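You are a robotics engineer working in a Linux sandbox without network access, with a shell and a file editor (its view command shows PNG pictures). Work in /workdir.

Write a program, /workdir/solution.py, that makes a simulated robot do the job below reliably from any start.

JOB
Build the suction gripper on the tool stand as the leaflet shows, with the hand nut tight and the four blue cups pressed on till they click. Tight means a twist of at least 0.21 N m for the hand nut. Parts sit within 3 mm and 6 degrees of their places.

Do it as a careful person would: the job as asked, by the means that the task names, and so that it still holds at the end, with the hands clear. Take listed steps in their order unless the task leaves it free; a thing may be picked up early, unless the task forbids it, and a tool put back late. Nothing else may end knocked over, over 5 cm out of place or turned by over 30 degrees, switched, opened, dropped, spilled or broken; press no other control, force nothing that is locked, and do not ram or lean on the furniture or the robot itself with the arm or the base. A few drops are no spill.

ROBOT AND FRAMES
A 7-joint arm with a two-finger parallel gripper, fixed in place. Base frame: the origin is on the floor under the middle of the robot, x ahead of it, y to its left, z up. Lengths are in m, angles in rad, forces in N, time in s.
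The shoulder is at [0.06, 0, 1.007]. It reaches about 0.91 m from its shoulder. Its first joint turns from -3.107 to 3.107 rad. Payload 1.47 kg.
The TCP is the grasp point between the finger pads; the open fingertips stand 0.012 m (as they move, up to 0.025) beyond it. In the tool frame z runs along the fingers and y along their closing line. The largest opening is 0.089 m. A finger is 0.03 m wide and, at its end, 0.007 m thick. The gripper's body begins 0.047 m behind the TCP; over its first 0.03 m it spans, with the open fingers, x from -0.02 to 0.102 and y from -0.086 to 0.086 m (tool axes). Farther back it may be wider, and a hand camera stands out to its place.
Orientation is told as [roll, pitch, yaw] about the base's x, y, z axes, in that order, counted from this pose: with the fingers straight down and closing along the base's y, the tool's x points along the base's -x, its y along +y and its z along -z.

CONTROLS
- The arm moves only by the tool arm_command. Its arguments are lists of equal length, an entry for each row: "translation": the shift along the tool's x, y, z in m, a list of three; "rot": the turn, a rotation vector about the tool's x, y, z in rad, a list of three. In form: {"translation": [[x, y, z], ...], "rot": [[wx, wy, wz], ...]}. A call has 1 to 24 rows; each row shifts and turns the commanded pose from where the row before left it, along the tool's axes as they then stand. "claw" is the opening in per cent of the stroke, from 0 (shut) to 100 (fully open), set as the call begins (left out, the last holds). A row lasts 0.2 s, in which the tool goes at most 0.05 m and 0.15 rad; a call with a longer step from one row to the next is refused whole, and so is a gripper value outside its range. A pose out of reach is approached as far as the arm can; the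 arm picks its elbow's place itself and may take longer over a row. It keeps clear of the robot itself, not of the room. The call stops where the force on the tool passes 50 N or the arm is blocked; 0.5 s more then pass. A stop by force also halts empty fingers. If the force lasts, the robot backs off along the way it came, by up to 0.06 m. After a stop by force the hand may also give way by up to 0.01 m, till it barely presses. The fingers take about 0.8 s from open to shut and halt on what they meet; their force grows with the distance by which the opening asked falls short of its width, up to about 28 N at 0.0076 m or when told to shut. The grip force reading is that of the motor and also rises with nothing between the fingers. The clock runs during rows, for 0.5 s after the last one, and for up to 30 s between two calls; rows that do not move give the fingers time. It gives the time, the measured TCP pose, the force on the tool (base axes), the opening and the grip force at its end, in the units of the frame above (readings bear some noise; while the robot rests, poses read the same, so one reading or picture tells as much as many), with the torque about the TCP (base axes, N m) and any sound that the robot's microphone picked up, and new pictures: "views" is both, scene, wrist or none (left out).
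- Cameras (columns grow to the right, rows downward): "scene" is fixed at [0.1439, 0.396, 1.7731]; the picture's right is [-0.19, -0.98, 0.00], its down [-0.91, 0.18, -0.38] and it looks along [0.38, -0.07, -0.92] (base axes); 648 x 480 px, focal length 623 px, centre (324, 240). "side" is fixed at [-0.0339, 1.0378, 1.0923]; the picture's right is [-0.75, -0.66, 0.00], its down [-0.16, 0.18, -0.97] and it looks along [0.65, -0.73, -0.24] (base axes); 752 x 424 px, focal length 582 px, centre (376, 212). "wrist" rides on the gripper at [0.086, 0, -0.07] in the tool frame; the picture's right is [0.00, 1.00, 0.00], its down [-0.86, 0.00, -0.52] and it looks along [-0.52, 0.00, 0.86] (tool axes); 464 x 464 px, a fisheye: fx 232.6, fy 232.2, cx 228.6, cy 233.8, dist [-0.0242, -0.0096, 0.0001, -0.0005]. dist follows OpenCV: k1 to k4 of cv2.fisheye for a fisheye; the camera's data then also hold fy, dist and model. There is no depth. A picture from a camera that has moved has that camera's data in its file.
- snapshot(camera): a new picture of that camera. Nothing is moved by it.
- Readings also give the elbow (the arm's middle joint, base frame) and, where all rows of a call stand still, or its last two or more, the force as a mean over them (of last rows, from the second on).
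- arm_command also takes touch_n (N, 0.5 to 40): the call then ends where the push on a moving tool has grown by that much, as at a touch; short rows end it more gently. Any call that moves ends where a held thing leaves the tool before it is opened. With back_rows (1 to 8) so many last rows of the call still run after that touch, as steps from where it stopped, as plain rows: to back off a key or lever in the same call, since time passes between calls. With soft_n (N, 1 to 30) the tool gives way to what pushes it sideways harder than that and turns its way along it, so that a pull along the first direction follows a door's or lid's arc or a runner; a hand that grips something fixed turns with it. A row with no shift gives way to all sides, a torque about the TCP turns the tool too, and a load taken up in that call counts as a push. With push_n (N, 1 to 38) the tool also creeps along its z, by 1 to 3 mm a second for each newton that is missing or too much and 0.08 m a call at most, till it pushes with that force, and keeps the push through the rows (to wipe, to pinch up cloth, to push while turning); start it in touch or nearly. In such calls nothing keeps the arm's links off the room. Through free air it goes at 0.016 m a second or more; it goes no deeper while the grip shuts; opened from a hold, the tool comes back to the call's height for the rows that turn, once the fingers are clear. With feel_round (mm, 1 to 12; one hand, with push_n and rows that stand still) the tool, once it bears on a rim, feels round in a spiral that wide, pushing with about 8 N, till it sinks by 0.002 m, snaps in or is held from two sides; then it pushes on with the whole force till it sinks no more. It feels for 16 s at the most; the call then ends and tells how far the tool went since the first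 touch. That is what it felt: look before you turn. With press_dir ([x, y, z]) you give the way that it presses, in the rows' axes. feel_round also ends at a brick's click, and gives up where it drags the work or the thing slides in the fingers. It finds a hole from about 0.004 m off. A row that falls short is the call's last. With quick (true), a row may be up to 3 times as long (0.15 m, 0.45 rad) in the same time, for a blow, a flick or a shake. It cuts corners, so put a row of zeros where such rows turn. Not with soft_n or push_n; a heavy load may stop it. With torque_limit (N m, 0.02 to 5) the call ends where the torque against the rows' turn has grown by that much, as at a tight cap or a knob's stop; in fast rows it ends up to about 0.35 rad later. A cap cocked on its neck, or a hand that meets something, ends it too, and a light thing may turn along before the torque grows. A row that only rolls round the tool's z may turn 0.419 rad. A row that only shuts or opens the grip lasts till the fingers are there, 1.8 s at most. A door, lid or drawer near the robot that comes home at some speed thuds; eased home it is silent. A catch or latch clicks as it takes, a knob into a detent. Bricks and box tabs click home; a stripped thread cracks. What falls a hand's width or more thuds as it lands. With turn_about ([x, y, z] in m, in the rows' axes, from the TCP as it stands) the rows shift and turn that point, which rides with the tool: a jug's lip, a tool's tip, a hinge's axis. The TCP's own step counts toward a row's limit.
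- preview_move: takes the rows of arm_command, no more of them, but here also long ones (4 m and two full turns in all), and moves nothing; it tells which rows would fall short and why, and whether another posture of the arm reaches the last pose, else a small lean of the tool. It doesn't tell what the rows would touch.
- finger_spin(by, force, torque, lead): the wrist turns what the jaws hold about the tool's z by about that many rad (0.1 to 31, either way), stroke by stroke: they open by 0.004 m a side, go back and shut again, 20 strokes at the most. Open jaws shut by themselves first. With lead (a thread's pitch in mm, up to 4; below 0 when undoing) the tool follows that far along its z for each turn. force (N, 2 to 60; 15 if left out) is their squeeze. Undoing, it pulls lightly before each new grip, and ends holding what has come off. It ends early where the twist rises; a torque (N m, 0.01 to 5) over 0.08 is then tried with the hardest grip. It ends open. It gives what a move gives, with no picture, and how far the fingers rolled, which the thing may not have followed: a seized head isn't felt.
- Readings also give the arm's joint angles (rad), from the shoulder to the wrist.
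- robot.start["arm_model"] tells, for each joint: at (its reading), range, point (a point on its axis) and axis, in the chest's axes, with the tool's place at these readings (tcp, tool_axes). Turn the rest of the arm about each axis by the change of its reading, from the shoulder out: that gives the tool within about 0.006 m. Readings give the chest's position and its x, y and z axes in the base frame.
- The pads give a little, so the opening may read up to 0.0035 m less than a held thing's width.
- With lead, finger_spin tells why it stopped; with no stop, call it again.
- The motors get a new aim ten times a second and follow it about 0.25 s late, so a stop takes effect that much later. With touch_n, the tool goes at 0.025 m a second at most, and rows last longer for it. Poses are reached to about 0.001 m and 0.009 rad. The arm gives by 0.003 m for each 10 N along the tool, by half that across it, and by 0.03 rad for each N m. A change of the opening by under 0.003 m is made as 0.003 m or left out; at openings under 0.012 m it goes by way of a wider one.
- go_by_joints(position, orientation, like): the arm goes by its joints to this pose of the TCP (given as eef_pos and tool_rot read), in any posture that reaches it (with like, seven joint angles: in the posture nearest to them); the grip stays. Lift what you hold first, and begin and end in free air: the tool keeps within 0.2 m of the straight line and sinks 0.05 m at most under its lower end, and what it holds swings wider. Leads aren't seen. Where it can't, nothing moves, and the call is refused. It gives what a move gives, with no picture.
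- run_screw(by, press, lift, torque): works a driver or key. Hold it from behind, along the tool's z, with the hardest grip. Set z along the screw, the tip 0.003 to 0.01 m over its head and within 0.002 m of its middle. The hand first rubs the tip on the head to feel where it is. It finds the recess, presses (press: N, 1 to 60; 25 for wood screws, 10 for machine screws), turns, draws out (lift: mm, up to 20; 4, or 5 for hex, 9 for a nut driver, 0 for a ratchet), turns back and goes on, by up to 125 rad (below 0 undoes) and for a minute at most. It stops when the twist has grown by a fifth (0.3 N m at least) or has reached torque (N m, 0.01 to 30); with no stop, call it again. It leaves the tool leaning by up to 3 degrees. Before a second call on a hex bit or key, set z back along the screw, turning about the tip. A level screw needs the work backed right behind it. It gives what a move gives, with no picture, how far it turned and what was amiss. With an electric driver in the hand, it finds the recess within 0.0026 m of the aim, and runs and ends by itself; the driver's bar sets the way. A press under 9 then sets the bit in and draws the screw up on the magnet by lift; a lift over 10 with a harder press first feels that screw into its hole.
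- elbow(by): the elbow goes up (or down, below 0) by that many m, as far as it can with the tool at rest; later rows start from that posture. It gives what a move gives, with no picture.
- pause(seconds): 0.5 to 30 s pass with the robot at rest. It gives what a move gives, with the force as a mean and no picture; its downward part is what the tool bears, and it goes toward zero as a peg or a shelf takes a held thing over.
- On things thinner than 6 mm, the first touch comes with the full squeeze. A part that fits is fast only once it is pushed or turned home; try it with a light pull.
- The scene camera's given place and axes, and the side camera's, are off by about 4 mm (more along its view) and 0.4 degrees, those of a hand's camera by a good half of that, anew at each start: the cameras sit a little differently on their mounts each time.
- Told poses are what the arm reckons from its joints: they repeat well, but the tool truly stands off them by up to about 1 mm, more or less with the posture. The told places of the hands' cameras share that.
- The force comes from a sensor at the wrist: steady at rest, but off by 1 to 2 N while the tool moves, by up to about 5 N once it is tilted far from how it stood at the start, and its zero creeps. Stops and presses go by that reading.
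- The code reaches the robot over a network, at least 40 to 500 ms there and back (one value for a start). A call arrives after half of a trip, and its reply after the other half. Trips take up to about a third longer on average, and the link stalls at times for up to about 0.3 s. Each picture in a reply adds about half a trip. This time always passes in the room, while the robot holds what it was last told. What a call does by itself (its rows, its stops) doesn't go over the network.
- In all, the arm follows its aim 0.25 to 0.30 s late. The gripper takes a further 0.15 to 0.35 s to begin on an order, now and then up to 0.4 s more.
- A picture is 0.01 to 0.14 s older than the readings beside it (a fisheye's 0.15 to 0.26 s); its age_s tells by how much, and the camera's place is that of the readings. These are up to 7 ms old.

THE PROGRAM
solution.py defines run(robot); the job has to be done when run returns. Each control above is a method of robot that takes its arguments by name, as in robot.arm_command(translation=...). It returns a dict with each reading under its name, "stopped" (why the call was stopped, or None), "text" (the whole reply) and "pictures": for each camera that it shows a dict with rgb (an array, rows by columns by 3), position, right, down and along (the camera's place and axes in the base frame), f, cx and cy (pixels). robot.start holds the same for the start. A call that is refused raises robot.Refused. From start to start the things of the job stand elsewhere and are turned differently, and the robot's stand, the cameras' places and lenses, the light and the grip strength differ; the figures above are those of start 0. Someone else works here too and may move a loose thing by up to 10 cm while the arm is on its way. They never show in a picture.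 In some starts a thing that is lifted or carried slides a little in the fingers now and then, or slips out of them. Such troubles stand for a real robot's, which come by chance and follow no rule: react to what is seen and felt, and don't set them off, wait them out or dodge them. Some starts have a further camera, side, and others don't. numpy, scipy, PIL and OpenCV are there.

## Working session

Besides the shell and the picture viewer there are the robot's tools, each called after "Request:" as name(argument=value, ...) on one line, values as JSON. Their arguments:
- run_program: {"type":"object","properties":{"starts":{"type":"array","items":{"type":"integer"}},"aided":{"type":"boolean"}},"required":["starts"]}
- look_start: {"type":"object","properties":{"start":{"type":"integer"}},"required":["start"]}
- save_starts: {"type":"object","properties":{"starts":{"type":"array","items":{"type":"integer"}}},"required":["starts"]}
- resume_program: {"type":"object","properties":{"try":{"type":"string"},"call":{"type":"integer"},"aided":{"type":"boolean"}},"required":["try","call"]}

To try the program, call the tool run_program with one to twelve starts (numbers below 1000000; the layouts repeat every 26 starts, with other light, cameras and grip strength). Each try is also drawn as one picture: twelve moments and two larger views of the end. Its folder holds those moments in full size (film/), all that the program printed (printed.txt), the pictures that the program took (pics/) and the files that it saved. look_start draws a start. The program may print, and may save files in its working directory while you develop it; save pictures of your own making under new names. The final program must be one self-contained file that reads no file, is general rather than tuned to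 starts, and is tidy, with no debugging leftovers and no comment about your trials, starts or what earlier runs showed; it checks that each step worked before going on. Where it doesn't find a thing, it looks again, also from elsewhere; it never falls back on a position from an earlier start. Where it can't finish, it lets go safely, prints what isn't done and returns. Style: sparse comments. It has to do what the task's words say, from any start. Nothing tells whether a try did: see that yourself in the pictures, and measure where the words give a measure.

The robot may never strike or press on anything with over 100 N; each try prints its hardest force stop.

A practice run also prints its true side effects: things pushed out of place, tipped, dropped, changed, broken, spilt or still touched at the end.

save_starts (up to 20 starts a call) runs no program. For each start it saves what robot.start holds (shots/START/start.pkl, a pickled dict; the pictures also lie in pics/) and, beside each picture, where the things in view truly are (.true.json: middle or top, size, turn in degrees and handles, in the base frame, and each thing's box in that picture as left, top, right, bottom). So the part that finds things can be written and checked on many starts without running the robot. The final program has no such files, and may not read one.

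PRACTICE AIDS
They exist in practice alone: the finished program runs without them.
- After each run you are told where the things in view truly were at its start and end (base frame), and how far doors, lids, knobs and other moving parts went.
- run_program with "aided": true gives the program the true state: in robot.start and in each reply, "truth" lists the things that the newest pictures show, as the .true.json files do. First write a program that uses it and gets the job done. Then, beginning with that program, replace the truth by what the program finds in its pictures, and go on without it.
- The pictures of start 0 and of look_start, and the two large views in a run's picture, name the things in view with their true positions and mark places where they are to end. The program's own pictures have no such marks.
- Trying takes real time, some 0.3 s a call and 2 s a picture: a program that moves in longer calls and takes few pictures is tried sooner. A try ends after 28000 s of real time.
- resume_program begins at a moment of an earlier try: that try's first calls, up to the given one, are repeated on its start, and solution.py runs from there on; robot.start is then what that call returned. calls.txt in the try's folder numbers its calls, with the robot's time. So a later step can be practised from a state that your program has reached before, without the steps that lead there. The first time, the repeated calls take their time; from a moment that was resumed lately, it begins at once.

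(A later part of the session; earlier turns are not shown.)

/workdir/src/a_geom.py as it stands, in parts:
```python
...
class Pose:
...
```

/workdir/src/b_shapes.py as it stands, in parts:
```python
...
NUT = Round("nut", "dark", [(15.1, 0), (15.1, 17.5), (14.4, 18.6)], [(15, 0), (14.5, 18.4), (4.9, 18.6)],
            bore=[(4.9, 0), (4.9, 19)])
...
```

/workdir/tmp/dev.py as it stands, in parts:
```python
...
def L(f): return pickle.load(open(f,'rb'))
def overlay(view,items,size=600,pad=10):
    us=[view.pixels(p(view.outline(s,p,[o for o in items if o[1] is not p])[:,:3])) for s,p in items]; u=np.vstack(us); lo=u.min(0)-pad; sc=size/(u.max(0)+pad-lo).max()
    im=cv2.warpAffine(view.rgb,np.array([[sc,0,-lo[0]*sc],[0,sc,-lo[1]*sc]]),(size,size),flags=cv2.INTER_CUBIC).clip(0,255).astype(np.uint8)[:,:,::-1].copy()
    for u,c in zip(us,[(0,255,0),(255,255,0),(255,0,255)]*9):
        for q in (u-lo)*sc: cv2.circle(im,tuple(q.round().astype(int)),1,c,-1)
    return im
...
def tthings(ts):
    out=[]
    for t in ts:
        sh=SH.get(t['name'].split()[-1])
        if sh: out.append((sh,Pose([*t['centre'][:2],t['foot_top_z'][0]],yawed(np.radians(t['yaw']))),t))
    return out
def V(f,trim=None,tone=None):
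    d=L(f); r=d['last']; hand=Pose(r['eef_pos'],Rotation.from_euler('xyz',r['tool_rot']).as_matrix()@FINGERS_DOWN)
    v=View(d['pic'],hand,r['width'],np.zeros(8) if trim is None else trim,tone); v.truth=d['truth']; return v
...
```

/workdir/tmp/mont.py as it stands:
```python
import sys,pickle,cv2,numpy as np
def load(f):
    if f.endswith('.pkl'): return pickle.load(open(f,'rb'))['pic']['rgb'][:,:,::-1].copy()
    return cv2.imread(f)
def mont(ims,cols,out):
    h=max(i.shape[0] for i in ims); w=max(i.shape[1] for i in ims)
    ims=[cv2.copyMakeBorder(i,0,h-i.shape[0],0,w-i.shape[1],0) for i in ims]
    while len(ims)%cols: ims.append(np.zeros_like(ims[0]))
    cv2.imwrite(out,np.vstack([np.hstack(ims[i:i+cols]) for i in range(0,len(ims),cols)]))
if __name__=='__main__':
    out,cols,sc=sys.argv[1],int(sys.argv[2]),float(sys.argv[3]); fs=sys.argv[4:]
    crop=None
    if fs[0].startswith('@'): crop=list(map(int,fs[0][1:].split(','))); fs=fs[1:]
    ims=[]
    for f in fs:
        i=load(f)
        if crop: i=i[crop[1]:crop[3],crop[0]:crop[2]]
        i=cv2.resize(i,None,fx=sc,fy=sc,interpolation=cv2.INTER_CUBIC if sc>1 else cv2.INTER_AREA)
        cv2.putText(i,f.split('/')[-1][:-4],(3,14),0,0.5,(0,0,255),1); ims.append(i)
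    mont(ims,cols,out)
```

Request:
run_program(starts=[0], aided=true)

```text
start 0: the program ran to its end; ended at 891 s after 555 calls; force stops 0; side effects: none; picture: runs/016_start0/film.png
truly, at the start (base frame, m): cross manifold middle [0.507, 0.601, 0.75], turned 15.0 degrees; cross retainer middle [0.69, 0.52, 0.758], turned -90.0 degrees; brass stem middle [0.67, 0.344, 0.769], turned 136.0 degrees; brass stem middle [0.743, 0.258, 0.769], turned -3.0 degrees; brass stem middle [0.454, 0.302, 0.769], turned -47.0 degrees; brass stem middle [0.7, 0.27, 0.769], turned 123.0 degrees; suction cup middle [0.52, 0.288, 0.754], turned 115.0 degrees; suction cup middle [0.399, 0.265, 0.754], turned -6.0 degrees; suction cup middle [0.555, 0.188, 0.759], turned -150.0 degrees; suction cup middle [0.471, -0.041, 0.754], turned -88.0 degrees; hand nut middle [0.569, 0.453, 0.749], turned -63.0 degrees
truly, at the end (base frame, m): cross manifold middle [0.59, 0.35, 0.785], turned 0.0 degrees; cross retainer middle [0.591, 0.351, 0.801], turned -91.0 degrees; brass stem middle [0.59, 0.301, 0.809], turned -171.0 degrees; brass stem middle [0.541, 0.351, 0.809], turned 12.0 degrees; brass stem middle [0.641, 0.35, 0.809], turned -52.0 degrees; brass stem middle [0.591, 0.401, 0.809], turned 137.0 degrees; suction cup middle [0.52, 0.288, 0.754], turned 115.0 degrees; suction cup middle [0.399, 0.265, 0.754], turned -6.0 degrees; suction cup middle [0.555, 0.188, 0.759], turned -150.0 degrees; suction cup middle [0.471, -0.041, 0.754], turned -88.0 degrees; hand nut middle [0.686, 0.412, 0.756], turned 149.0 degrees
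Hitch: the part left the fingers
Hitch: a part has been moved
Hitch: a part has been moved
Hitch: the part left the fingers
Hitch: a part has been moved
Not done: 1 x nut, 4 x cup, tightening the nut
```

```bash
cd /workdir && grep -v '^  \.\|step\|spot' runs/016_start0/log.txt | grep -v 'fit@.* measure\|^  +' | cut -c1-150 | sed -n 1,170p
```

```text
[0] get_bearings t=0.0
[1] overview  t=2.6
  plan stem 0.2s cost 5.73 swivel -0.60 tilt 0.00 -> [639.4 350.1  40.1] swivel 0.00 lean 0.00
[21] examine stem [668.9 344.1   0. ] y0.0 a[0. 0.] t=34.6
[25] move_aside stem [669.7 343.8   0. ] y0.2 a[-0.  0.] t=61.4
  plan stem 0.2s cost 0.06 swivel -0.00 tilt 0.10 -> [358.4 376.    0. ] swivel 0.00 lean 0.00
[25] take  t=61.4
  fit@27 sight stem [668.6 344.7   0. ] y0.2 a[-0.  0.] d[-1.2  0.9  0. ] s0.89 | err [-1.4  0.7  0.3] tilt 0
  fit@32 sight stem [668.7 343.7   0. ] y0.2 a[-0. -0.] d[ 0.1 -1.   0. ] s0.75 | err [-1.3 -0.3  0.3] tilt 0
  fit@34 fit_held stem [668.3 344.6   0.3] y-150.5 a[-0.1  0.2] d[-0.   0.   0.1] s0.53 | err [-0.8 -0.3 -0.4] tilt 1
[36] set_down  t=74.9
  fit@39 fit_held stem [358.5 376.3  29.8] y-128.7 a[-0.3 -0.1] d[ 0.1 -0.1  0. ] s0.59 | err [-0.6 -0.7  0.1] tilt 0
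  plan stem 0.3s cost 0.86 swivel 0.00 tilt 0.00 -> [589.5 400.2  40.1] swivel 0.00 lean 0.00
  plan nut 0.1s cost 2.94 swivel 1.00 tilt 0.00 -> [589.4 350.2  63.3] swivel 0.20 lean 0.00
  plan cup 0.5s cost 1.28 swivel 0.40 tilt 0.45 -> [639.4 350.1  90.7] swivel 0.00 lean 0.00
[44] examine manifold [508.5 603.7   0. ] y15.0 a[0. 0.] t=92.0
  plan manifold 0.0s cost 0.20 swivel -0.70 tilt 0.20 -> [589.4 350.2  34.9] swivel -0.59 lean 0.00
[48] take  t=98.3
  fit@50 sight manifold [507.1 600.9   0. ] y15.2 a[0. 0.] d[ 0.2 -0.2 -0. ] s0.89 | err [ 0.1 -0.1 -0.1] tilt 0 yaw 15.0
  fit@55 sight manifold [507.6 600.6  -0. ] y15.1 a[ 0. -0.] d[ 0.5 -0.3 -0. ] s0.79 | err [ 0.6 -0.4 -0.1] tilt 0 yaw 15.0
  fit@57 fit_held manifold [507.2 600.4  -1.1] y15.2 a[0.4 0.4] d[-0.2 -0.6 -1. ] s0.89 | err [ 0.2 -0.5 -1.2] tilt 0 yaw 15.0
  fit@57 fit_held manifold [507.2 600.4  -1.1] y15.2 a[0.5 0.4] d[ 0.7 -0.3  5.2] s0.88 | err [ 0.2 -0.5 -1.2] tilt 0 yaw 15.0
  fit@57 fit_held manifold [507.2 600.4  -1. ] y15.2 a[0.4 0.4] d[-0.1 -0.6 -7.2] s0.89 | err [ 0.2 -0.5 -1.1] tilt 0 yaw 15.0
  fit@57 fit_held manifold [507.1 600.4  -1.1] y15.2 a[0.5 0.4] d[ 2.6  0.2 11.1] s0.89 | err [ 0.2 -0.5 -1.2] tilt 0 yaw 15.0
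  fit@57 fit_held manifold [506.7 600.6   9.8] y15.3 a[-14.1  -3.5] d[-2.2 -0.8 -2.8] s0.20 | err [-2.8 -1.   9.4] tilt 0 yaw 15.0
  fit@57 fit_held manifold [496.  598.2 -10.8] y14.9 a[28.2  8.3] d[-0.   0.4  7.3] s0.30 | err [ -6.2  -1.4 -12.3] tilt 0 yaw 15.0
  fit@57 fit_held manifold [510.6 602.1  24.8] y16.2 a[-28.   -6.5] d[2.1 0.9 3.4] s0.15 | err [-1.3  0.  23.3] tilt 0 yaw 15.0
[59] mount  t=113.5
  fit@65 fit_held manifold [588.9 349.1  86.6] y-0.2 a[ 0.1 -0.2] d[ 0.3 -0.   0.8] s0.83 | err [-0.   0.  -0.5] tilt 0 yaw 0.0
  fit@65 fit_held manifold [588.9 349.1  86.6] y-0.2 a[ 0.2 -0.2] d[ 1.4 -0.   6.9] s0.85 | err [-0.   0.  -0.5] tilt 0 yaw 0.0
  fit@65 fit_held manifold [588.9 349.1  86.6] y-0.2 a[ 0.1 -0.3] d[ 0.2 -0.  -5.3] s0.83 | err [-0.   0.  -0.5] tilt 0 yaw 0.0
  fit@65 fit_held manifold [588.9 349.   86.5] y-0.2 a[ 0.2 -0.1] d[ 3.4 -0.  12.7] s0.86 | err [-0.1  0.  -0.6] tilt 0 yaw 0.0
  fit@65 fit_held manifold [588.3 349.1  96.9] y-0.0 a[-14.3   0.2] d[-2.1  0.1 -1.5] s0.25 | err [-3.2  0.1  9.5] tilt 0 yaw 0.0
  fit@65 fit_held manifold [577.1 349.5  75.3] y-0.8 a[29.7  1.2] d[0.8 0.6 7.2] s0.34 | err [ -6.7   0.7 -13.2] tilt 0 yaw 0.0
  fit@65 fit_held manifold [591.6 348.5 108.5] y-0.8 a[-27.1  -0.7] d[ 1.7 -0.6  1.4] s0.20 | err [-2.1 -0.6 20.2] tilt 0 yaw 0.0
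  fit@65 line_up group [ 0.2 -0.2 -0. ] y0.0 a[-0. -0.] d[ 0.2 -0.2  0. ] s0.91 
  fit@71 fit_held manifold [589.6 349.6  56.1] y-0.2 a[ 0.2 -0.2] d[ 0.4 -0.1  0.9] s0.88 | err [-0.4 -0.5 -0. ] tilt 0 yaw 0.0
  fit@71 fit_held manifold [589.6 349.6  56.1] y-0.2 a[ 0.3 -0.2] d[ 1.4 -0.1  7. ] s0.87 | err [-0.4 -0.5 -0. ] tilt 0 yaw 0.0
  fit@71 fit_held manifold [589.6 349.5  56.1] y-0.2 a[ 0.2 -0.2] d[ 0.3 -0.1 -5.3] s0.86 | err [-0.4 -0.5 -0. ] tilt 0 yaw 0.0
  fit@71 fit_held manifold [589.5 349.6  56.1] y-0.2 a[ 0.3 -0.2] d[ 3.5 -0.1 12.8] s0.87 | err [-0.4 -0.5 -0. ] tilt 0 yaw 0.0
  fit@71 fit_held manifold [588.8 349.2  67.2] y-0.4 a[-12.5  -0.7] d[-1.8 -0.5 -0.5] s0.22 | err [-3.3 -0.9 10.9] tilt 0 yaw 0.0
  fit@71 fit_held manifold [574.6 350.4  39.2] y-1.1 a[39.   0.8] d[-0.7  1.   0.5] s0.30 | err [ -8.6   0.6 -19.5] tilt 0 yaw 0.0
  fit@71 fit_held manifold [592.6 349.1  79.2] y-0.7 a[-27.8  -0.6] d[ 1.9 -0.6  2.7] s0.20 | err [-2.2 -1.  21.9] tilt 0 yaw 0.0
  fit@71 line_up group [ 0.3 -0.5 -0. ] y0.0 a[-0. -0.] d[ 0.3 -0.5  0. ] s0.94 
[75] inspect manifold [590.2 350.6  35.2] y0.0 a[-0.1 -0. ] t=140.5
  fit@79 inspect stand [589.7 349.6  -0.1] y-0.1 a[-0. -0.] d[ 0.3 -0.5  0. ] s0.70 
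  plan stem 0.4s cost 0.86 swivel 0.00 tilt 0.00 -> [589.7 400.5  40.1] swivel 0.00 lean 0.00
  plan nut 0.1s cost 2.95 swivel 1.00 tilt 0.00 -> [589.7 349.6  63.3] swivel 0.20 lean 0.00
  plan cup 0.5s cost 1.28 swivel 0.40 tilt 0.45 -> [639.7 350.5  90.7] swivel 0.00 lean 0.00
[79] examine stem [699.2 269.7   0. ] y-1.2 a[-0. -0.] t=145.7
  plan stem 0.4s cost 0.87 swivel 0.00 tilt -0.00 -> [589.7 400.5  40.1] swivel 0.00 lean 0.00
[83] take  t=151.7
  fit@85 sight stem [698.9 270.6  -0. ] y-1.2 a[ 0. -0.] d[-0.5  1.1 -0. ] s0.85 | err [-1.1  0.6  0.3] tilt 0
  fit@90 sight stem [698.9 270.2  -0. ] y-1.2 a[ 0. -0.] d[-0.1 -0.4 -0. ] s0.84 | err [-1.1  0.2  0.3] tilt 0
  fit@92 fit_held stem [698.8 270.5   0.2] y-157.1 a[0.1 0.3] d[ 0.1 -0.3 -0.1] s0.71 | err [-1.2 -0.4 -0.5] tilt 0
[94] mount  t=166.0
  fit@99 fit_held stem [589.6 400.1  65.1] y-142.9 a[-0.  -0.3] d[-0.1  0.1 -0.2] s0.68 | err [-0.4 -0.1  0.4] tilt 0
  fit@99 line_up group [-0.   0.1  0. ] y-0.0 a[-0.  0.] d[-0.   0.1  0. ] s0.77 
[102] inspect stem [590.2 400.7  40.3] y-142.9 a[-0.  -0.2] t=181.3
  fit@106 inspect stand [590.3 349.6  -0.1] y-0.1 a[-0. -0.] d[ 0.6 -0.1  0. ] s0.79 
  plan nut 0.1s cost 2.95 swivel 1.00 tilt 0.00 -> [590.3 349.6  63.3] swivel 0.20 lean 0.00
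  plan cup 0.5s cost 1.28 swivel 0.40 tilt 0.45 -> [640.2 349.8  90.7] swivel 0.00 lean 0.00
[106] examine stem [452.4 302.7   0. ] y0.0 a[0. 0.] t=186.2
  plan stem 0.4s cost 0.75 swivel 0.00 tilt -0.00 -> [640.2 349.8  40.1] swivel 0.00 lean 0.00
[110] take  t=192.1
  fit@112 sight stem [452.8 302.8   0. ] y-0.0 a[ 0. -0.] d[-1.1  1.8  0. ] s0.87 | err [-1.2  0.8  0.3] tilt 0
  fit@118 sight stem [452.5 302.3   0. ] y-0.0 a[ 0. -0.] d[-0.3 -0.5  0. ] s0.88 | err [-1.5  0.3  0.3] tilt 0
  fit@120 fit_held stem [452.  302.9   0.3] y-142.7 a[ 0.1 -0.2] d[-0.   0.   0.4] s0.74 | err [-1.  -0.3 -0.4] tilt 0
[122] mount  t=206.7
  fit@128 fit_held stem [640.4 349.2  65.5] y-148.9 a[-0.2 -0. ] d[ 0.2 -0.4 -0.1] s0.68 | err [-1.7  0.2 -0.2] tilt 1
  fit@128 line_up group [-0.7  0.7  0. ] y0.0 a[0. 0.] d[-0.7  0.7  0. ] s0.75 
[132] inspect stem [639.5 350.6  40.4] y-148.9 a[-0.1 -0.1] t=225.4
  fit@136 inspect stand [590.2 349.8  -0.1] y-0.1 a[-0. -0.] d[-0.1  0.2  0. ] s0.76 
  plan nut 0.1s cost 2.95 swivel 1.00 tilt 0.00 -> [590.2 349.8  63.3] swivel 0.20 lean 0.00
  plan cup 0.6s cost 1.36 swivel 0.61 tilt 0.45 -> [640.  350.1  90.7] swivel 0.00 lean 0.00
[136] examine stem [742.3 256.6   0. ] y-1.0 a[-0. -0.] t=230.5
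  plan stem 0.2s cost 0.98 swivel 0.00 tilt 0.20 -> [540.  350.6  40.1] swivel 0.00 lean 0.00
[140] take  t=236.8
  fit@142 sight stem [742.1 257.5   0. ] y-1.6 a[-0. -0.] d[-0.8  0.6  0. ] s0.89 | err [-0.9 -0.5  0.3] tilt 0
  fit@146 sight stem [741.9 257.1   0. ] y-1.6 a[ 0. -0.] d[-0.1 -0.4 -0. ] s0.74 | err [-1.1 -0.9  0.3] tilt 0
  fit@148 fit_held stem [741.7 257.3   0.3] y-159.3 a[ 0.  -0.1] d[ 0.1 -0.3  0.2] s0.48 | err [-1.3 -0.8 -0.4] tilt 0
[150] mount  t=249.0
  fit@154 fit_held stem [540.4 349.9  64.5] y-143.8 a[-0.1 -0.1] d[-0.   0.  -0.3] s0.57 | err [-0.7 -0.2 -0.2] tilt 0
  fit@154 line_up group [0.2 0.6 0. ] y0.0 a[0. 0.] d[0.2 0.6 0. ] s0.72 
[160] inspect stem [539.9 351.3  40.4] y-143.8 a[-0.1 -0.1] t=268.3
  fit@164 inspect stand [590.  349.2  -0.1] y-0.1 a[-0. -0.] d[-0.2 -0.6  0. ] s0.72 
  plan nut 0.1s cost 2.98 swivel 1.00 tilt 0.00 -> [590.  349.2  63.3] swivel 0.20 lean 0.00
  plan cup 0.6s cost 1.36 swivel 0.61 tilt 0.45 -> [639.8 349.6  90.7] swivel 0.00 lean 0.00
[164] examine stem [358.3 376.    0.3] y-128.2 a[-0.2 -0. ] t=272.4
  plan stem 0.2s cost 0.75 swivel 0.00 tilt 0.00 -> [589.3 300.1  40.1] swivel 0.00 lean 0.00
[168] take  t=279.1
  fit@170 sight stem [358.5 376.9   0. ] y-128.2 a[ 0. -0.] d[-1.5  1.   0. ] s0.87 | err [-1.5  0.9  0.3] tilt 0
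  fit@175 sight stem [358.7 376.4   0. ] y-128.2 a[-0. -0.] d[ 0.1 -0.5  0. ] s0.90 | err [-1.3  0.4  0.3] tilt 0
  fit@177 fit_held stem [358.4 376.5   0.2] y-128.7 a[ 0.1 -0.1] d[ 0.1 -0.1  0.2] s0.95 | err [-1.5 -0.5 -0.5] tilt 0
[179] mount  t=292.5
HITCH the part left the fingers
[181] recover t=296.7
[182] inspect t=298.1
  fit@186 inspect stand [590.4 349.7  -0.1] y-0.1 a[-0. -0.] d[0.4 0.5 0. ] s0.72 
  plan nut 0.1s cost 2.97 swivel 1.00 tilt 0.00 -> [590.4 349.7  63.3] swivel 0.20 lean 0.00
  plan cup 0.6s cost 1.36 swivel 0.61 tilt 0.45 -> [640.1 350.   90.7] swivel 0.00 lean 0.00
[186] examine stem [387.6 367.3  11. ] y-12.0 a[-55.7  11.8] t=303.2
[190] move_aside stem [388.2 364.4  14.1] y-62.4 a[-54.3  16.5] t=310.2
  plan stem 0.0s cost 7.99 swivel -1.22 tilt 1.15 -> [358.4 376.    0. ] swivel 0.00 lean 0.00
[190] take  t=310.2
  fit@192 sight stem [385.7 363.9  14.1] y-62.3 a[-54.4  16.4] d[-2.5 -0.6 -0. ] s0.90 | err [-3.1 -0.7  2.3] tilt 96
  fit@196 sight stem [385.4 363.8  14.1] y-62.7 a[-54.3  16.8] d[-0.3  0.1 -0. ] s0.85 | err [-3.4 -0.7  2.3] tilt 96
  fit@198 fit_held stem [385.8 363.5  13.1] y-17.6 a[-54.4  16.6] d[ 0.4 -0.1 -0.7] s0.94 | err [-3.1 -0.   1.6] tilt 96
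  fit@198 fit_held stem [385.2 363.7  13.5] y-17.7 a[-54.6  16.6] d[ 0.9 -0.3  0.4] s0.89 | err [-3.7  0.2  2.8] tilt 96
  fit@198 fit_held stem [386.6 363.5  12.5] y-17.3 a[-54.2  16.3] d[ 0.1  0.1 -2.6] s0.87 | err [-2.1 -0.2 -0. ] tilt 96
  fit@198 fit_held stem [384.7 363.8  13.7] y-18.2 a[-54.7  16.7] d[ 1.4 -0.5  1.5] s0.78 | err [-4.3  0.3  4.1] tilt 96
  fit@198 fit_held stem [387.  363.4  12.1] y-17.2 a[-54.1  16.3] d[-0.5  0.3 -3.8] s0.81 | err [-1.7 -0.3 -0.9] tilt 96
  fit@198 fit_held stem [379.7 364.6  -1.7] y163.2 a[-49.9  15.2] d[ 0.5 -0.9 -0.7] s0.63 | err [-6.8  0.4  2.4] tilt 96
  fit@198 fit_held stem [387.6 363.2  11.6] y-17.1 a[-53.8  16.2] d[-1.1  0.5 -6. ] s0.74 | err [-0.9 -0.5 -2.2] tilt 96
[200] set_down  t=325.1
  fit@202 fit_held stem [357.3 375.4  30.3] y-128.6 a[0.3 0.1] d[ 0.  -0.   0.3] s0.89 | err [1.4 3.4 1.6] tilt 1
  plan nut 0.1s cost 2.97 swivel 1.00 tilt 0.00 -> [590.4 349.7  63.3] swivel 0.20 lean 0.00
  plan cup 0.6s cost 1.36 swivel 0.61 tilt 0.45 -> [640.1 350.   90.7] swivel 0.00 lean 0.00
[207] examine stem [358.9 376.    2. ] y-128.1 a[-0.1  0.1] t=337.9
  plan stem 0.2s cost 0.75 swivel 0.00 tilt 0.00 -> [589.6 300.5  40.1] swivel 0.00 lean 0.00
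[211] take  t=345.0
  fit@213 sight stem [355.9 371.8   0. ] y-128.1 a[-0. -0.] d[-2.   0.4  0. ] s0.90 | err [-1.1 -0.2  0.3] tilt 0
  fit@219 sight stem [356.1 371.5   0. ] y-128.1 a[-0. -0.] d[ 0.1 -0.3  0. ] s0.87 | err [-0.9 -0.5  0.3] tilt 0
  fit@221 fit_held stem [355.9 371.7   0.2] y-128.7 a[ 0.1 -0.1] d[-0.   0.   0.2] s0.79 | err [-1.1 -0.4 -0.5] tilt 0
[223] mount  t=359.6
  fit@228 fit_held stem [589.9 300.6  65.2] y-150.5 a[-0.2 -0. ] d[ 0.  -0.1  0.3] s0.75 | err [-1.1  0.6  0.5] tilt 0
  fit@228 line_up group [-0.1  1.2 -0. ] y0.0 a[ 0. -0.] d[-0.1  1.2 -0. ] s0.68 
[233] inspect stem [589.4 301.3  39.5] y-150.5 a[-0.1 -0.1] t=378.9
  fit@237 inspect stand [590.3 349.5  -0.1] y-0.1 a[-0. -0.] d[-0.2 -0.2 -0. ] s0.68 
  plan nut 0.1s cost 3.00 swivel 1.00 tilt 0.00 -> [590.3 349.5  63.3] swivel 0.20 lean 0.00
  plan cup 0.6s cost 1.36 swivel 0.61 tilt 0.45 -> [591.2 400.2  90.7] swivel 0.00 lean 0.00
[237] examine retainer [690.7 520.   16. ] y0.0 a[0. 0.] t=384.1
  plan retainer 0.0s cost 3.21 swivel -0.74 tilt 0.60 -> [590.  350.9  58.7] swivel -0.59 lean 0.00
[241] take  t=391.0
  fit@243 sight retainer [690.1 518.7  16. ] y-0.3 a[0. 0.] d[-0.1 -0.6 -0. ] s0.99 | err [ 0.1 -1.3  0.3] tilt 0 yaw -90.0
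  fit@247 sight retainer [690.5 518.2  16. ] y-0.3 a[0. 0.] d[ 0.4 -0.5 -0. ] s0.95 | err [ 0.5 -1.8  0.3] tilt 0 yaw -90.0
  fit@249 fit_held retainer [690.6 518.3  15.5] y-0.5 a[ 0.4 -0.2] d[ 0.2 -0.1 -0.6] s0.99 | err [ 0.6 -1.8 -1.2] tilt 0 yaw -90.0
  fit@249 fit_held retainer [690.6 518.2  15.4] y-0.5 a[ 0.4 -0.2] d[ 2.1 -0.1  6.1] s0.99 | err [ 0.6 -1.8 -1.3] tilt 0 yaw -90.0
  fit@249 fit_held retainer [690.6 518.3  15.5] y-0.5 a[ 0.4 -0.1] d[-0.7 -0.1 -7.5] s0.99 | err [ 0.6 -1.8 -1.2] tilt 0 yaw -90.0
  fit@249 fit_held retainer [690.6 518.2  15.5] y-0.5 a[ 0.4 -0.2] d[ 5.  -0.2 12.5] s0.99 | err [ 0.6 -1.8 -1.2] tilt 0 yaw -90.0
  fit@249 fit_held retainer [690.6 518.3  15.5] y-0.5 a[ 0.4 -0.1] d[ -0.4  -0.  -14.5] s0.99 | err [ 0.6 -1.8 -1.2] tilt 0 yaw -90.0
  fit@249 fit_held retainer [682.3 518.5  -7.4] y-0.2 a[28.4 -0.4] d[ 3.2 -0.  -3.1] s0.17 | err [ -6.5  -1.5 -24.4] tilt 0 yaw -90.0
  fit@249 fit_held retainer [690. 518.  38.] y-0.2 a[-21.9   0.5] d[ 0.2 -0.3 -1.3] s0.22 | err [-0.8 -2.  21.1] tilt 0 yaw -90.0
[251] mount  t=405.0
  fit@255 fit_held retainer [589.8 350.2 108.5] y-0.8 a[ 0.3 -0.2] d[ 0.  -0.3 -0.1] s0.94 | err [-0.2 -0.8 -1.2] tilt 0 yaw -91.0
  fit@255 fit_held retainer [589.8 350.2 108.4] y-0.8 a[ 0.3 -0.2] d[ 2.  -0.3  6.7] s0.94 | err [-0.2 -0.8 -1.3] tilt 0 yaw -91.0
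  fit@255 fit_held retainer [589.8 350.2 108.5] y-0.8 a[ 0.3 -0.2] d[-0.9 -0.2 -7. ] s0.94 | err [-0.2 -0.8 -1.2] tilt 0 yaw -91.0
  fit@255 fit_held retainer [587.1 349.2  94.9] y-2.2 a[14.8 -0.6] d[ 2.9 -1.4 -0.6] s0.37 | err [ -2.3  -1.8 -14.9] tilt 0 yaw -91.0
  fit@255 fit_held retainer [589.8 350.2 108.5] y-0.8 a[ 0.2 -0.2] d[ -0.7  -0.2 -14. ] s0.94 | err [-0.2 -0.8 -1.2] tilt 0 yaw -91.0
  fit@255 fit_held retainer [579.7 350.9  91.9] y0.8 a[31.6 -0.9] d[1.7 0.3 3.7] s0.18 | err [ -9.1  -0.1 -18.2] tilt 0 yaw -91.0
  fit@255 fit_held retainer [588.2 350.3 133.8] y0.3 a[-39.8   1.1] d[-2.  -0.   1.4] s0.26 | err [-3.4 -0.6 23.4] tilt 0 yaw -91.0
  fit@255 line_up group [ 0.2 -0.6 -0. ] y-0.0 a[ 0. -0.] d[ 0.2 -0.6  0. ] s0.71 
[260] inspect retainer [591.  350.2  58.9] y-0.8 a[ 0.1 -0.1] t=426.0
  fit@264 inspect stand [590.4 350.3  -0.1] y-0.1 a[-0. -0.] d[0.2 0.7 0. ] s0.68 
  plan nut 0.1s cost 2.99 swivel 1.00 tilt 0.00 -> [590.4 350.3  63.3] swivel 0.20 lean 0.00
  plan cup 0.6s cost 1.36 swivel 0.61 tilt 0.45 -> [591.  400.   90.7] swivel 0.00 lean 0.00
[264] examine nut [568.3 454.    0. ] y0.0 a[0. 0.] t=430.7
[268] move_aside nut [570.2 451.6   1.7] y-0.9 a[-6.6  2.8] t=437.9
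  plan nut 0.4s cost 0.11 swivel 0.60 tilt -0.02 -> [433.8 417.    0. ] swivel 0.00 lean 0.00
[268] take  t=437.9
  fit@270 sight nut [569.7 454.8   1.7] y-0.9 a[-6.6  2.8] d[-0.5  3.2 -0. ] s0.63 | err [-0.4  2.2  2. ] tilt 0
  fit@275 sight nut [569.9 455.    1.7] y-1.1 a[-6.6  2.9] d[0.2 0.2 0. ] s0.51 | err [-0.2  2.5  2. ] tilt 0
  fit@277 fit_held nut [570.1 455.1   2.5] y-104.1 a[-6.6  2.7] d[-0.   0.  -0.5] s0.37 | err [0.  2.6 1.7] tilt 0
[279] set_down  t=452.9
  fit@281 fit_held nut [433.6 417.3  36.5] y-131.8 a[ 0.2 -0.2] d[-0.   0.  -0.3] s0.38 | err [1.6 2.3 8.8] tilt 8
  plan cup 0.5s cost 1.36 swivel 0.61 tilt 0.45 -> [591.  400.   90.7] swivel 0.00 lean 0.00
[286] examine nut [434.  417.    9.7] y-131.9 a[-0.2 -0. ] t=465.3
[290] move_aside nut [434.  413.6   3. ] y-132.0 a[-4.1  2.6] t=470.9
  plan nut 0.2s cost 0.02 swivel -0.00 tilt 0.01 -> [433.8 417.    0. ] swivel 0.00 lean 0.00
[290] take  t=470.9
```

```bash
cd /workdir && grep -n 'nut\|HITCH\|recover' runs/016_start0/log.txt | grep -v 'plan\|spot' | cut -c1-170 | sed -n 1,70p
```

```text
277:HITCH the part left the fingers
278:[181] recover t=296.7
383:  fit@241 measure nut [568.3 454.    0. ] y0.0 a[0. 0.] d[0. 0. 0.] s0.00 | err [-0.7  1.   0.3] tilt 0
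437:[264] examine nut [568.3 454.    0. ] y0.0 a[0. 0.] t=430.7
440:  fit@268 measure nut [570.2 451.6   1.7] y-0.9 a[-6.6  2.8] d[ 0.8 -1.9  1.7] s0.64 | err [ 0.1 -0.9  2. ] tilt 0
441:[268] move_aside nut [570.2 451.6   1.7] y-0.9 a[-6.6  2.8] t=437.9
445:  fit@270 sight nut [569.7 454.8   1.7] y-0.9 a[-6.6  2.8] d[-0.5  3.2 -0. ] s0.63 | err [-0.4  2.2  2. ] tilt 0
450:  fit@275 sight nut [569.9 455.    1.7] y-1.1 a[-6.6  2.9] d[0.2 0.2 0. ] s0.51 | err [-0.2  2.5  2. ] tilt 0
452:  fit@277 fit_held nut [570.1 455.1   2.5] y-104.1 a[-6.6  2.7] d[-0.   0.  -0.5] s0.37 | err [0.  2.6 1.7] tilt 0
457:  fit@281 fit_held nut [433.6 417.3  36.5] y-131.8 a[ 0.2 -0.2] d[-0.   0.  -0.3] s0.38 | err [1.6 2.3 8.8] tilt 8
465:[286] examine nut [434.  417.    9.7] y-131.9 a[-0.2 -0. ] t=465.3
468:  fit@290 measure nut [434.  413.6   3. ] y-132.0 a[-4.1  2.6] d[-0.6 -3.  -6.8] s0.71 | err [ 0.4 -1.   3.2] tilt 0
469:[290] move_aside nut [434.  413.6   3. ] y-132.0 a[-4.1  2.6] t=470.9
473:  fit@292 sight nut [434.3 416.4   3. ] y-131.8 a[-4.1  2.6] d[ 0.3  2.9 -0. ] s0.60 | err [0.7 1.9 3.2] tilt 0
477:  LEFT nut [434.3 416.4   3. ] y-131.8 a[-4.1  2.6] | err [-79.3  15.9   3.2] tilt 0
478:HITCH a part has been moved
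479:[296] recover t=480.1
500:[302] examine nut [512.8 401.8   0. ] y0.0 a[0. 0.] t=488.6
503:  fit@306 measure nut [514.  400.5   2.4] y0.5 a[-4.3  2.8] d[ 0.4 -0.9  2.4] s0.72 | err [ 0.3 -0.   2.7] tilt 0
504:[306] move_aside nut [514.  400.5   2.4] y0.5 a[-4.3  2.8] t=495.1
508:  fit@308 sight nut [512.4 401.6   2.4] y0.2 a[-4.3  2.9] d[-1.5  1.1  0. ] s0.56 | err [-1.3  1.   2.7] tilt 0
512:  fit@312 sight nut [511.  403.4   2.4] y0.3 a[-4.3  2.8] d[-1.4  1.9 -0. ] s0.35 | err [-2.7  2.9  2.7] tilt 0
514:  fit@314 fit_held nut [511.2 403.5   5.2] y-58.5 a[-4.5  2.8] d[-0.1 -0.1 -0.3] s0.34 | err [-1.6  3.   4.4] tilt 0
519:  fit@318 fit_held nut [434.5 417.   36.4] y-132.0 a[ 0.2 -0.2] d[-0.1  0.1  0.4] s0.38 | err [0.5 2.  8.7] tilt 6
529:[325] examine nut [433.4 417.5   6.8] y-132.0 a[ 0.2 -0.2] t=523.9
532:  fit@329 measure nut [433.7 414.4   3.2] y-131.3 a[-3.6  2.7] d[-0.3 -2.6 -3.6] s0.73 | err [ 0.2 -1.2  3.5] tilt 0
533:[329] move_aside nut [433.7 414.4   3.2] y-131.3 a[-3.6  2.7] t=530.2
537:  fit@331 sight nut [433.9 417.5   3.2] y-131.0 a[-3.6  2.7] d[ 0.1  3.1 -0. ] s0.58 | err [0.3 1.9 3.5] tilt 0
542:  fit@336 sight nut [434.8 417.9   3.2] y-130.5 a[-3.7  2.7] d[ 1.   0.5 -0. ] s0.51 | err [1.2 2.4 3.5] tilt 0
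544:  fit@338 fit_held nut [434.7 417.9   3. ] y-132.2 a[-3.6  2.4] d[ 0.1 -0.1 -0.3] s0.44 | err [2.1 2.3 2.3] tilt 0
549:  fit@342 fit_held nut [434.3 417.1  30. ] y-131.8 a[-0.5 -0.3] d[ 0.1 -0.1 -0.1] s0.46 | err [2.2 3.1 3.3] tilt 4
559:[349] examine nut [434.1 416.7   4.1] y-131.8 a[0.1 0.3] t=555.8
562:  fit@353 measure nut [433.5 412.6   3.1] y-131.0 a[-3.8  3.2] d[-1.3 -3.7 -1.1] s0.73 | err [ 0.9 -0.9  3.3] tilt 0
563:[353] move_aside nut [433.5 412.6   3.1] y-131.0 a[-3.8  3.2] t=561.7
567:  fit@355 sight nut [433.8 415.7   3.1] y-130.8 a[-3.8  3.2] d[ 0.3  3.  -0. ] s0.59 | err [1.2 2.2 3.3] tilt 0
574:  fit@362 sight nut [434.4 415.5   3.1] y-130.2 a[-3.8  3.2] d[ 0.6 -0.2 -0. ] s0.49 | err [1.8 2.  3.3] tilt 0
576:  fit@364 fit_held nut [433.8 416.1   2.5] y-131.9 a[-3.8  3.1] d[-0.1  0.1  0.3] s0.46 | err [1.2 2.6 1.7] tilt 0
581:  fit@368 fit_held nut [433.4 417.6  29.6] y-131.8 a[-0.1  0.3] d[-0.1  0.   0.1] s0.38 | err [1.4 2.6 1.9] tilt 5
589:[373] examine nut [434.4 416.7   3.9] y-131.9 a[ 0.2 -0.2] t=588.0
592:  fit@377 measure nut [433.  413.2   2.1] y-131.1 a[-1.3  3.1] d[-1.6 -3.  -1.9] s0.72 | err [-0.2 -0.3  2.3] tilt 0
593:  fit@377 measure nut [433.  413.9   0. ] y-131.0 a[ 0. -0.] d[0.2 0.2 0. ] s0.56 | err [ 0.  -0.1  0.3] tilt 0
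597:  fit@379 sight nut [431.9 414.9   0. ] y-131.0 a[ 0. -0.] d[-1.1  1.1 -0. ] s0.73 | err [-1.1  0.9  0.3] tilt 0
603:  fit@385 sight nut [431.5 414.5   0. ] y-131.0 a[-0. -0.] d[-0.3 -0.4 -0. ] s0.55 | err [-1.5  0.5  0.3] tilt 0
605:  fit@387 fit_held nut [431.3 414.7  -0. ] y-132.1 a[-0.1 -0.3] d[-0.2  0.  -0.2] s0.62 | err [-0.7 -0.4 -0.7] tilt 1
612:  fit@393 fit_held nut [590.7 349.9  84.9] y-135.0 a[-0.2 -0.5] d[ 0.2 -0.3  0. ] s0.67 | err [-0.3 -0.2  0.2] tilt 0
624:[403] inspect nut [590.6 350.   63.3] y0.0 a[0. 0.] t=652.2
637:  fit@407 measure nut [587.4 347.9  65.1] y1.4 a[0.2 6.7] d[-3.1 -1.1  1.8] s0.13 | err [ -24.6 -186.1   65.4] tilt 0
640:[407] examine nut [590.6 350.   63.3] y0.0 a[0. 0.] t=656.8
643:  fit@411 measure nut [588.2 347.5  65.7] y1.2 a[-1.7  7.5] d[-2.6 -1.3  2.3] s0.14 | err [ -24.1 -186.3   65.9] tilt 0
644:[411] move_aside nut [590.6 350.   63.3] y0.0 a[0. 0.] t=661.8
648:  LEFT nut [590.6 350.   63.3] y0.0 a[0. 0.] | err [ -21.4 -185.    63.6] tilt 0
649:HITCH a part has been moved
650:[413] recover t=664.9
670:[419] examine nut [613.  535.2   0. ] y0.0 a[0. 0.] t=671.9
673:  fit@423 measure nut [613.5 534.1   1.4] y0.0 a[-4.6  2. ] d[-0.2 -0.8  1.4] s0.73 | err [ 0.7 -0.5  1.7] tilt 0
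674:[423] move_aside nut [613.5 534.1   1.4] y0.0 a[-4.6  2. ] t=679.5
678:  fit@425 sight nut [613.6 535.    1.4] y0.1 a[-4.6  2. ] d[0.1 0.9 0. ] s0.74 | err [0.8 0.3 1.7] tilt 0
684:  fit@431 sight nut [614.1 534.7   1.4] y0.2 a[-4.6  2. ] d[ 0.5 -0.3 -0. ] s0.41 | err [1.3 0.1 1.7] tilt 0
686:  fit@433 fit_held nut [614.  534.7   1.4] y-135.7 a[-4.8  2.1] d[-0.2  0.2 -0. ] s0.42 | err [1.3 0.1 0.6] tilt 0
692:HITCH the part left the fingers
693:[437] recover t=700.1
714:[443] examine nut [430.  437.3   0. ] y0.0 a[0. 0.] t=707.9
717:  fit@447 measure nut [431.6 435.6   2.4] y-0.9 a[-3.9  2.8] d[ 1.  -1.3  2.4] s0.69 | err [ 1.  -0.9  2.7] tilt 0
718:[447] move_aside nut [431.6 435.6   2.4] y-0.9 a[-3.9  2.8] t=714.8
722:  fit@449 sight nut [432.1 438.1   2.4] y-0.6 a[-3.9  2.8] d[ 0.5  2.5 -0. ] s0.56 | err [1.4 1.6 2.7] tilt 0
730:  fit@457 sight nut [432.4 439.3   2.4] y-0.3 a[-3.9  2.8] d[ 0.3  1.2 -0. ] s0.45 | err [1.7 2.8 2.7] tilt 0
732:  fit@459 fit_held nut [432.7 439.    2.6] y-130.6 a[-4.   2.7] d[-0.1  0.   0.1] s0.43 | err [2.1 2.5 1.9] tilt 0
737:  fit@463 fit_held nut [434.3 417.5  31.2] y-131.9 a[-0.6 -0.2] d[ 0.1 -0.2  0.3] s0.44 | err [2.2 2.5 2.5] tilt 4
747:[470] examine nut [433.5 417.3   3.2] y-131.9 a[ 0.  -0.2] t=744.1
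750:  fit@474 measure nut [433.4 413.    2.4] y-133.2 a[-4.8  3. ] d[-0.8 -3.8 -0.8] s0.73 | err [ 0.6 -0.5  2.7] tilt 0
```

```bash
cd /workdir && cat > tmp/n1.py <<'EOF'
from dev import *
d='/workdir/runs/016_start0'
st=L(d+'/s021.pkl'); tone=st['tone']; trim=st['trim']
ims=[]
for n in (266,268,270,275,277,281):
    v=V(f'{d}/v{n:03d}.pkl',trim,tone)
    s,p,t=[x for x in tthings(v.truth) if x[0] is NUT][0]
    p=Pose(np.array(t['centre'])-s.middle+[-.0008,0,0]); print(n,t)
    ims.append(overlay(v,[(s,p)],400,14))
mont(ims,3,'a.png')
EOF
cd tmp && python3 n1.py | cut -c1-300
```

```text
266 {'name': 'hand nut', 'centre': [0.569, 0.453, 0.749], 'size': [0.032, 0.032, 0.019], 'yaw': -63.0, 'tilt': 0, 'foot_top_z': [0.74, 0.759]}
268 {'name': 'hand nut', 'centre': [0.569, 0.453, 0.749], 'size': [0.032, 0.032, 0.019], 'yaw': -63.0, 'tilt': 0, 'foot_top_z': [0.74, 0.759]}
270 {'name': 'hand nut', 'centre': [0.569, 0.453, 0.749], 'size': [0.032, 0.032, 0.019], 'yaw': -63.0, 'tilt': 0, 'foot_top_z': [0.74, 0.759]}
275 {'name': 'hand nut', 'centre': [0.569, 0.453, 0.749], 'size': [0.032, 0.032, 0.019], 'yaw': -63.0, 'tilt': 0, 'foot_top_z': [0.74, 0.759]}
277 {'name': 'hand nut', 'centre': [0.569, 0.453, 0.75], 'size': [0.032, 0.032, 0.019], 'yaw': -63.0, 'tilt': 0, 'foot_top_z': [0.74, 0.759]}
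281 {'name': 'hand nut', 'centre': [0.432, 0.415, 0.777], 'size': [0.032, 0.032, 0.019], 'yaw': -91.0, 'tilt': 8, 'foot_top_z': [0.765, 0.79]}
```

View /workdir/tmp/a.png

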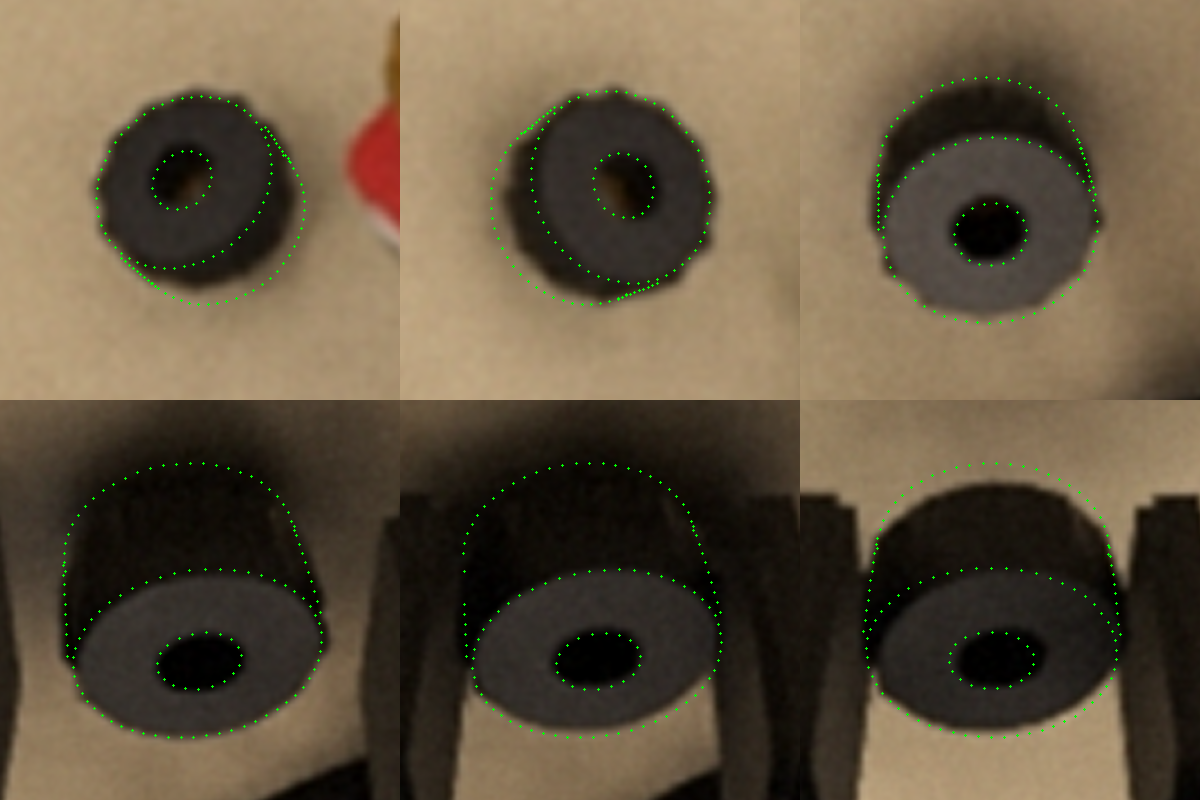

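```bash
cd /workdir && sed -n 606,626p runs/016_start0/log.txt | cut -c1-330; sed -n 392,404p runs/016_start0/calls.txt | cut -c1-200
```

```text
  .388 arm n4  p[431.9 415.5  42.5] F[-0.3, 0.3, -0.5] T-0.01 w31.9  
  .389 arm n2  p[432.1 415.4  62.5] F[-0.1, 0.2, -0.8] T-0.01 w31.9  
[389] mount  t=609.7
  .390 arm n24  p[591.9 350.9 148.8] F[-0.1, 0.6, 0.3] T-0.01 w31.9  
  .391 arm n4  p[591.7 350.5 123.9] F[0.1, 0.4, -0.4] T-0.01 w31.9  
  .392 arm n3  p[591.4 350.8 112.4] F[-0.2, 0.4, -0.4] T-0.02 w31.9  
  fit@393 fit_held nut [590.7 349.9  84.9] y-135.0 a[-0.2 -0.5] d[ 0.2 -0.3  0. ] s0.67 | err [-0.3 -0.2  0.2] tilt 0
  fit@393 line_up group [-0.3  0.7  0. ] y0.0 a[0. 0.] d[-0.3  0.7  0. ] s0.61 
  .394 arm n2  p[591.8 351.5 112.5] F[-0.4, -0.1, -0.3] T-0.01 w31.9  
  .395 arm n2  p[590.7 351.5 112.4] F[-0.2, 0.0, -0.3] T-0.01 w31.9  
  +396 arm n17 touch_n=3 p[591.  351.7 104.8] F[-0.4, -0.1, 0.0] T-0.01 w31.9  STOP stopped in row 11: the force on the tool changed by as much as was asked; the commanded pose now lies on the row's line, as far along as the
  .397 pau n0 seconds=0.6 p[591.1 351.8 104.9] F[-0.4, -0.2, -0.2] T-0.01 w31.9  
  +398 fin n0 by=9 force=15 torque=0.3 lead=1.5 p[591.7 351.1 101.5] F[-0.1, 0.3, 0.1] T-0.01 w0.0 {'fingers rolled': 3.316} STOP the grip shut on nothing
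  .399 arm n11  p[590.7 352.4 104.8] F[-0.2, 0.0, -0.4] T-0.01 w0.0  
  .400 arm n2  p[590.5 350.9 103.3] F[-0.5, 0.2, -0.3] T-0.01 w0.0  
  .401 arm n2  p[591.8 351.7 104.4] F[-0.6, 0.3, 0.0] T-0.01 w0.0  
  .402 arm n2  p[590.8 351.5 104.4] F[-0.5, 0.1, 0.0] T-0.01 w0.0  
  .403 arm n4  p[591.1 351.7 149.9] F[-0.3, 0.1, -0.3] T-0.01 w0.0  
[403] inspect nut [590.6 350.   63.3] y0.0 a[0. 0.] t=652.2
  .404 arm n7 claw=33.8 p[463.7 368.8 175.8] F[-0.3, 0.0, -0.1] T-0.01 w30.1  
  .406 arm n8 claw=33.8 p[557.4 226.4 176.1] F[-0.2, 0.1, 0.1] T-0.02 w30.1  
392 617.8 s arm_command
393 618.0 s snapshot
394 619.4 s arm_command
395 620.5 s arm_command
396 623.4 s arm_command
397 624.6 s pause
398 644.8 s finger_spin
399 647.6 s arm_command
400 648.7 s arm_command
401 649.7 s arm_command
402 650.8 s arm_command
403 652.2 s arm_command
404 654.3 s arm_command
```

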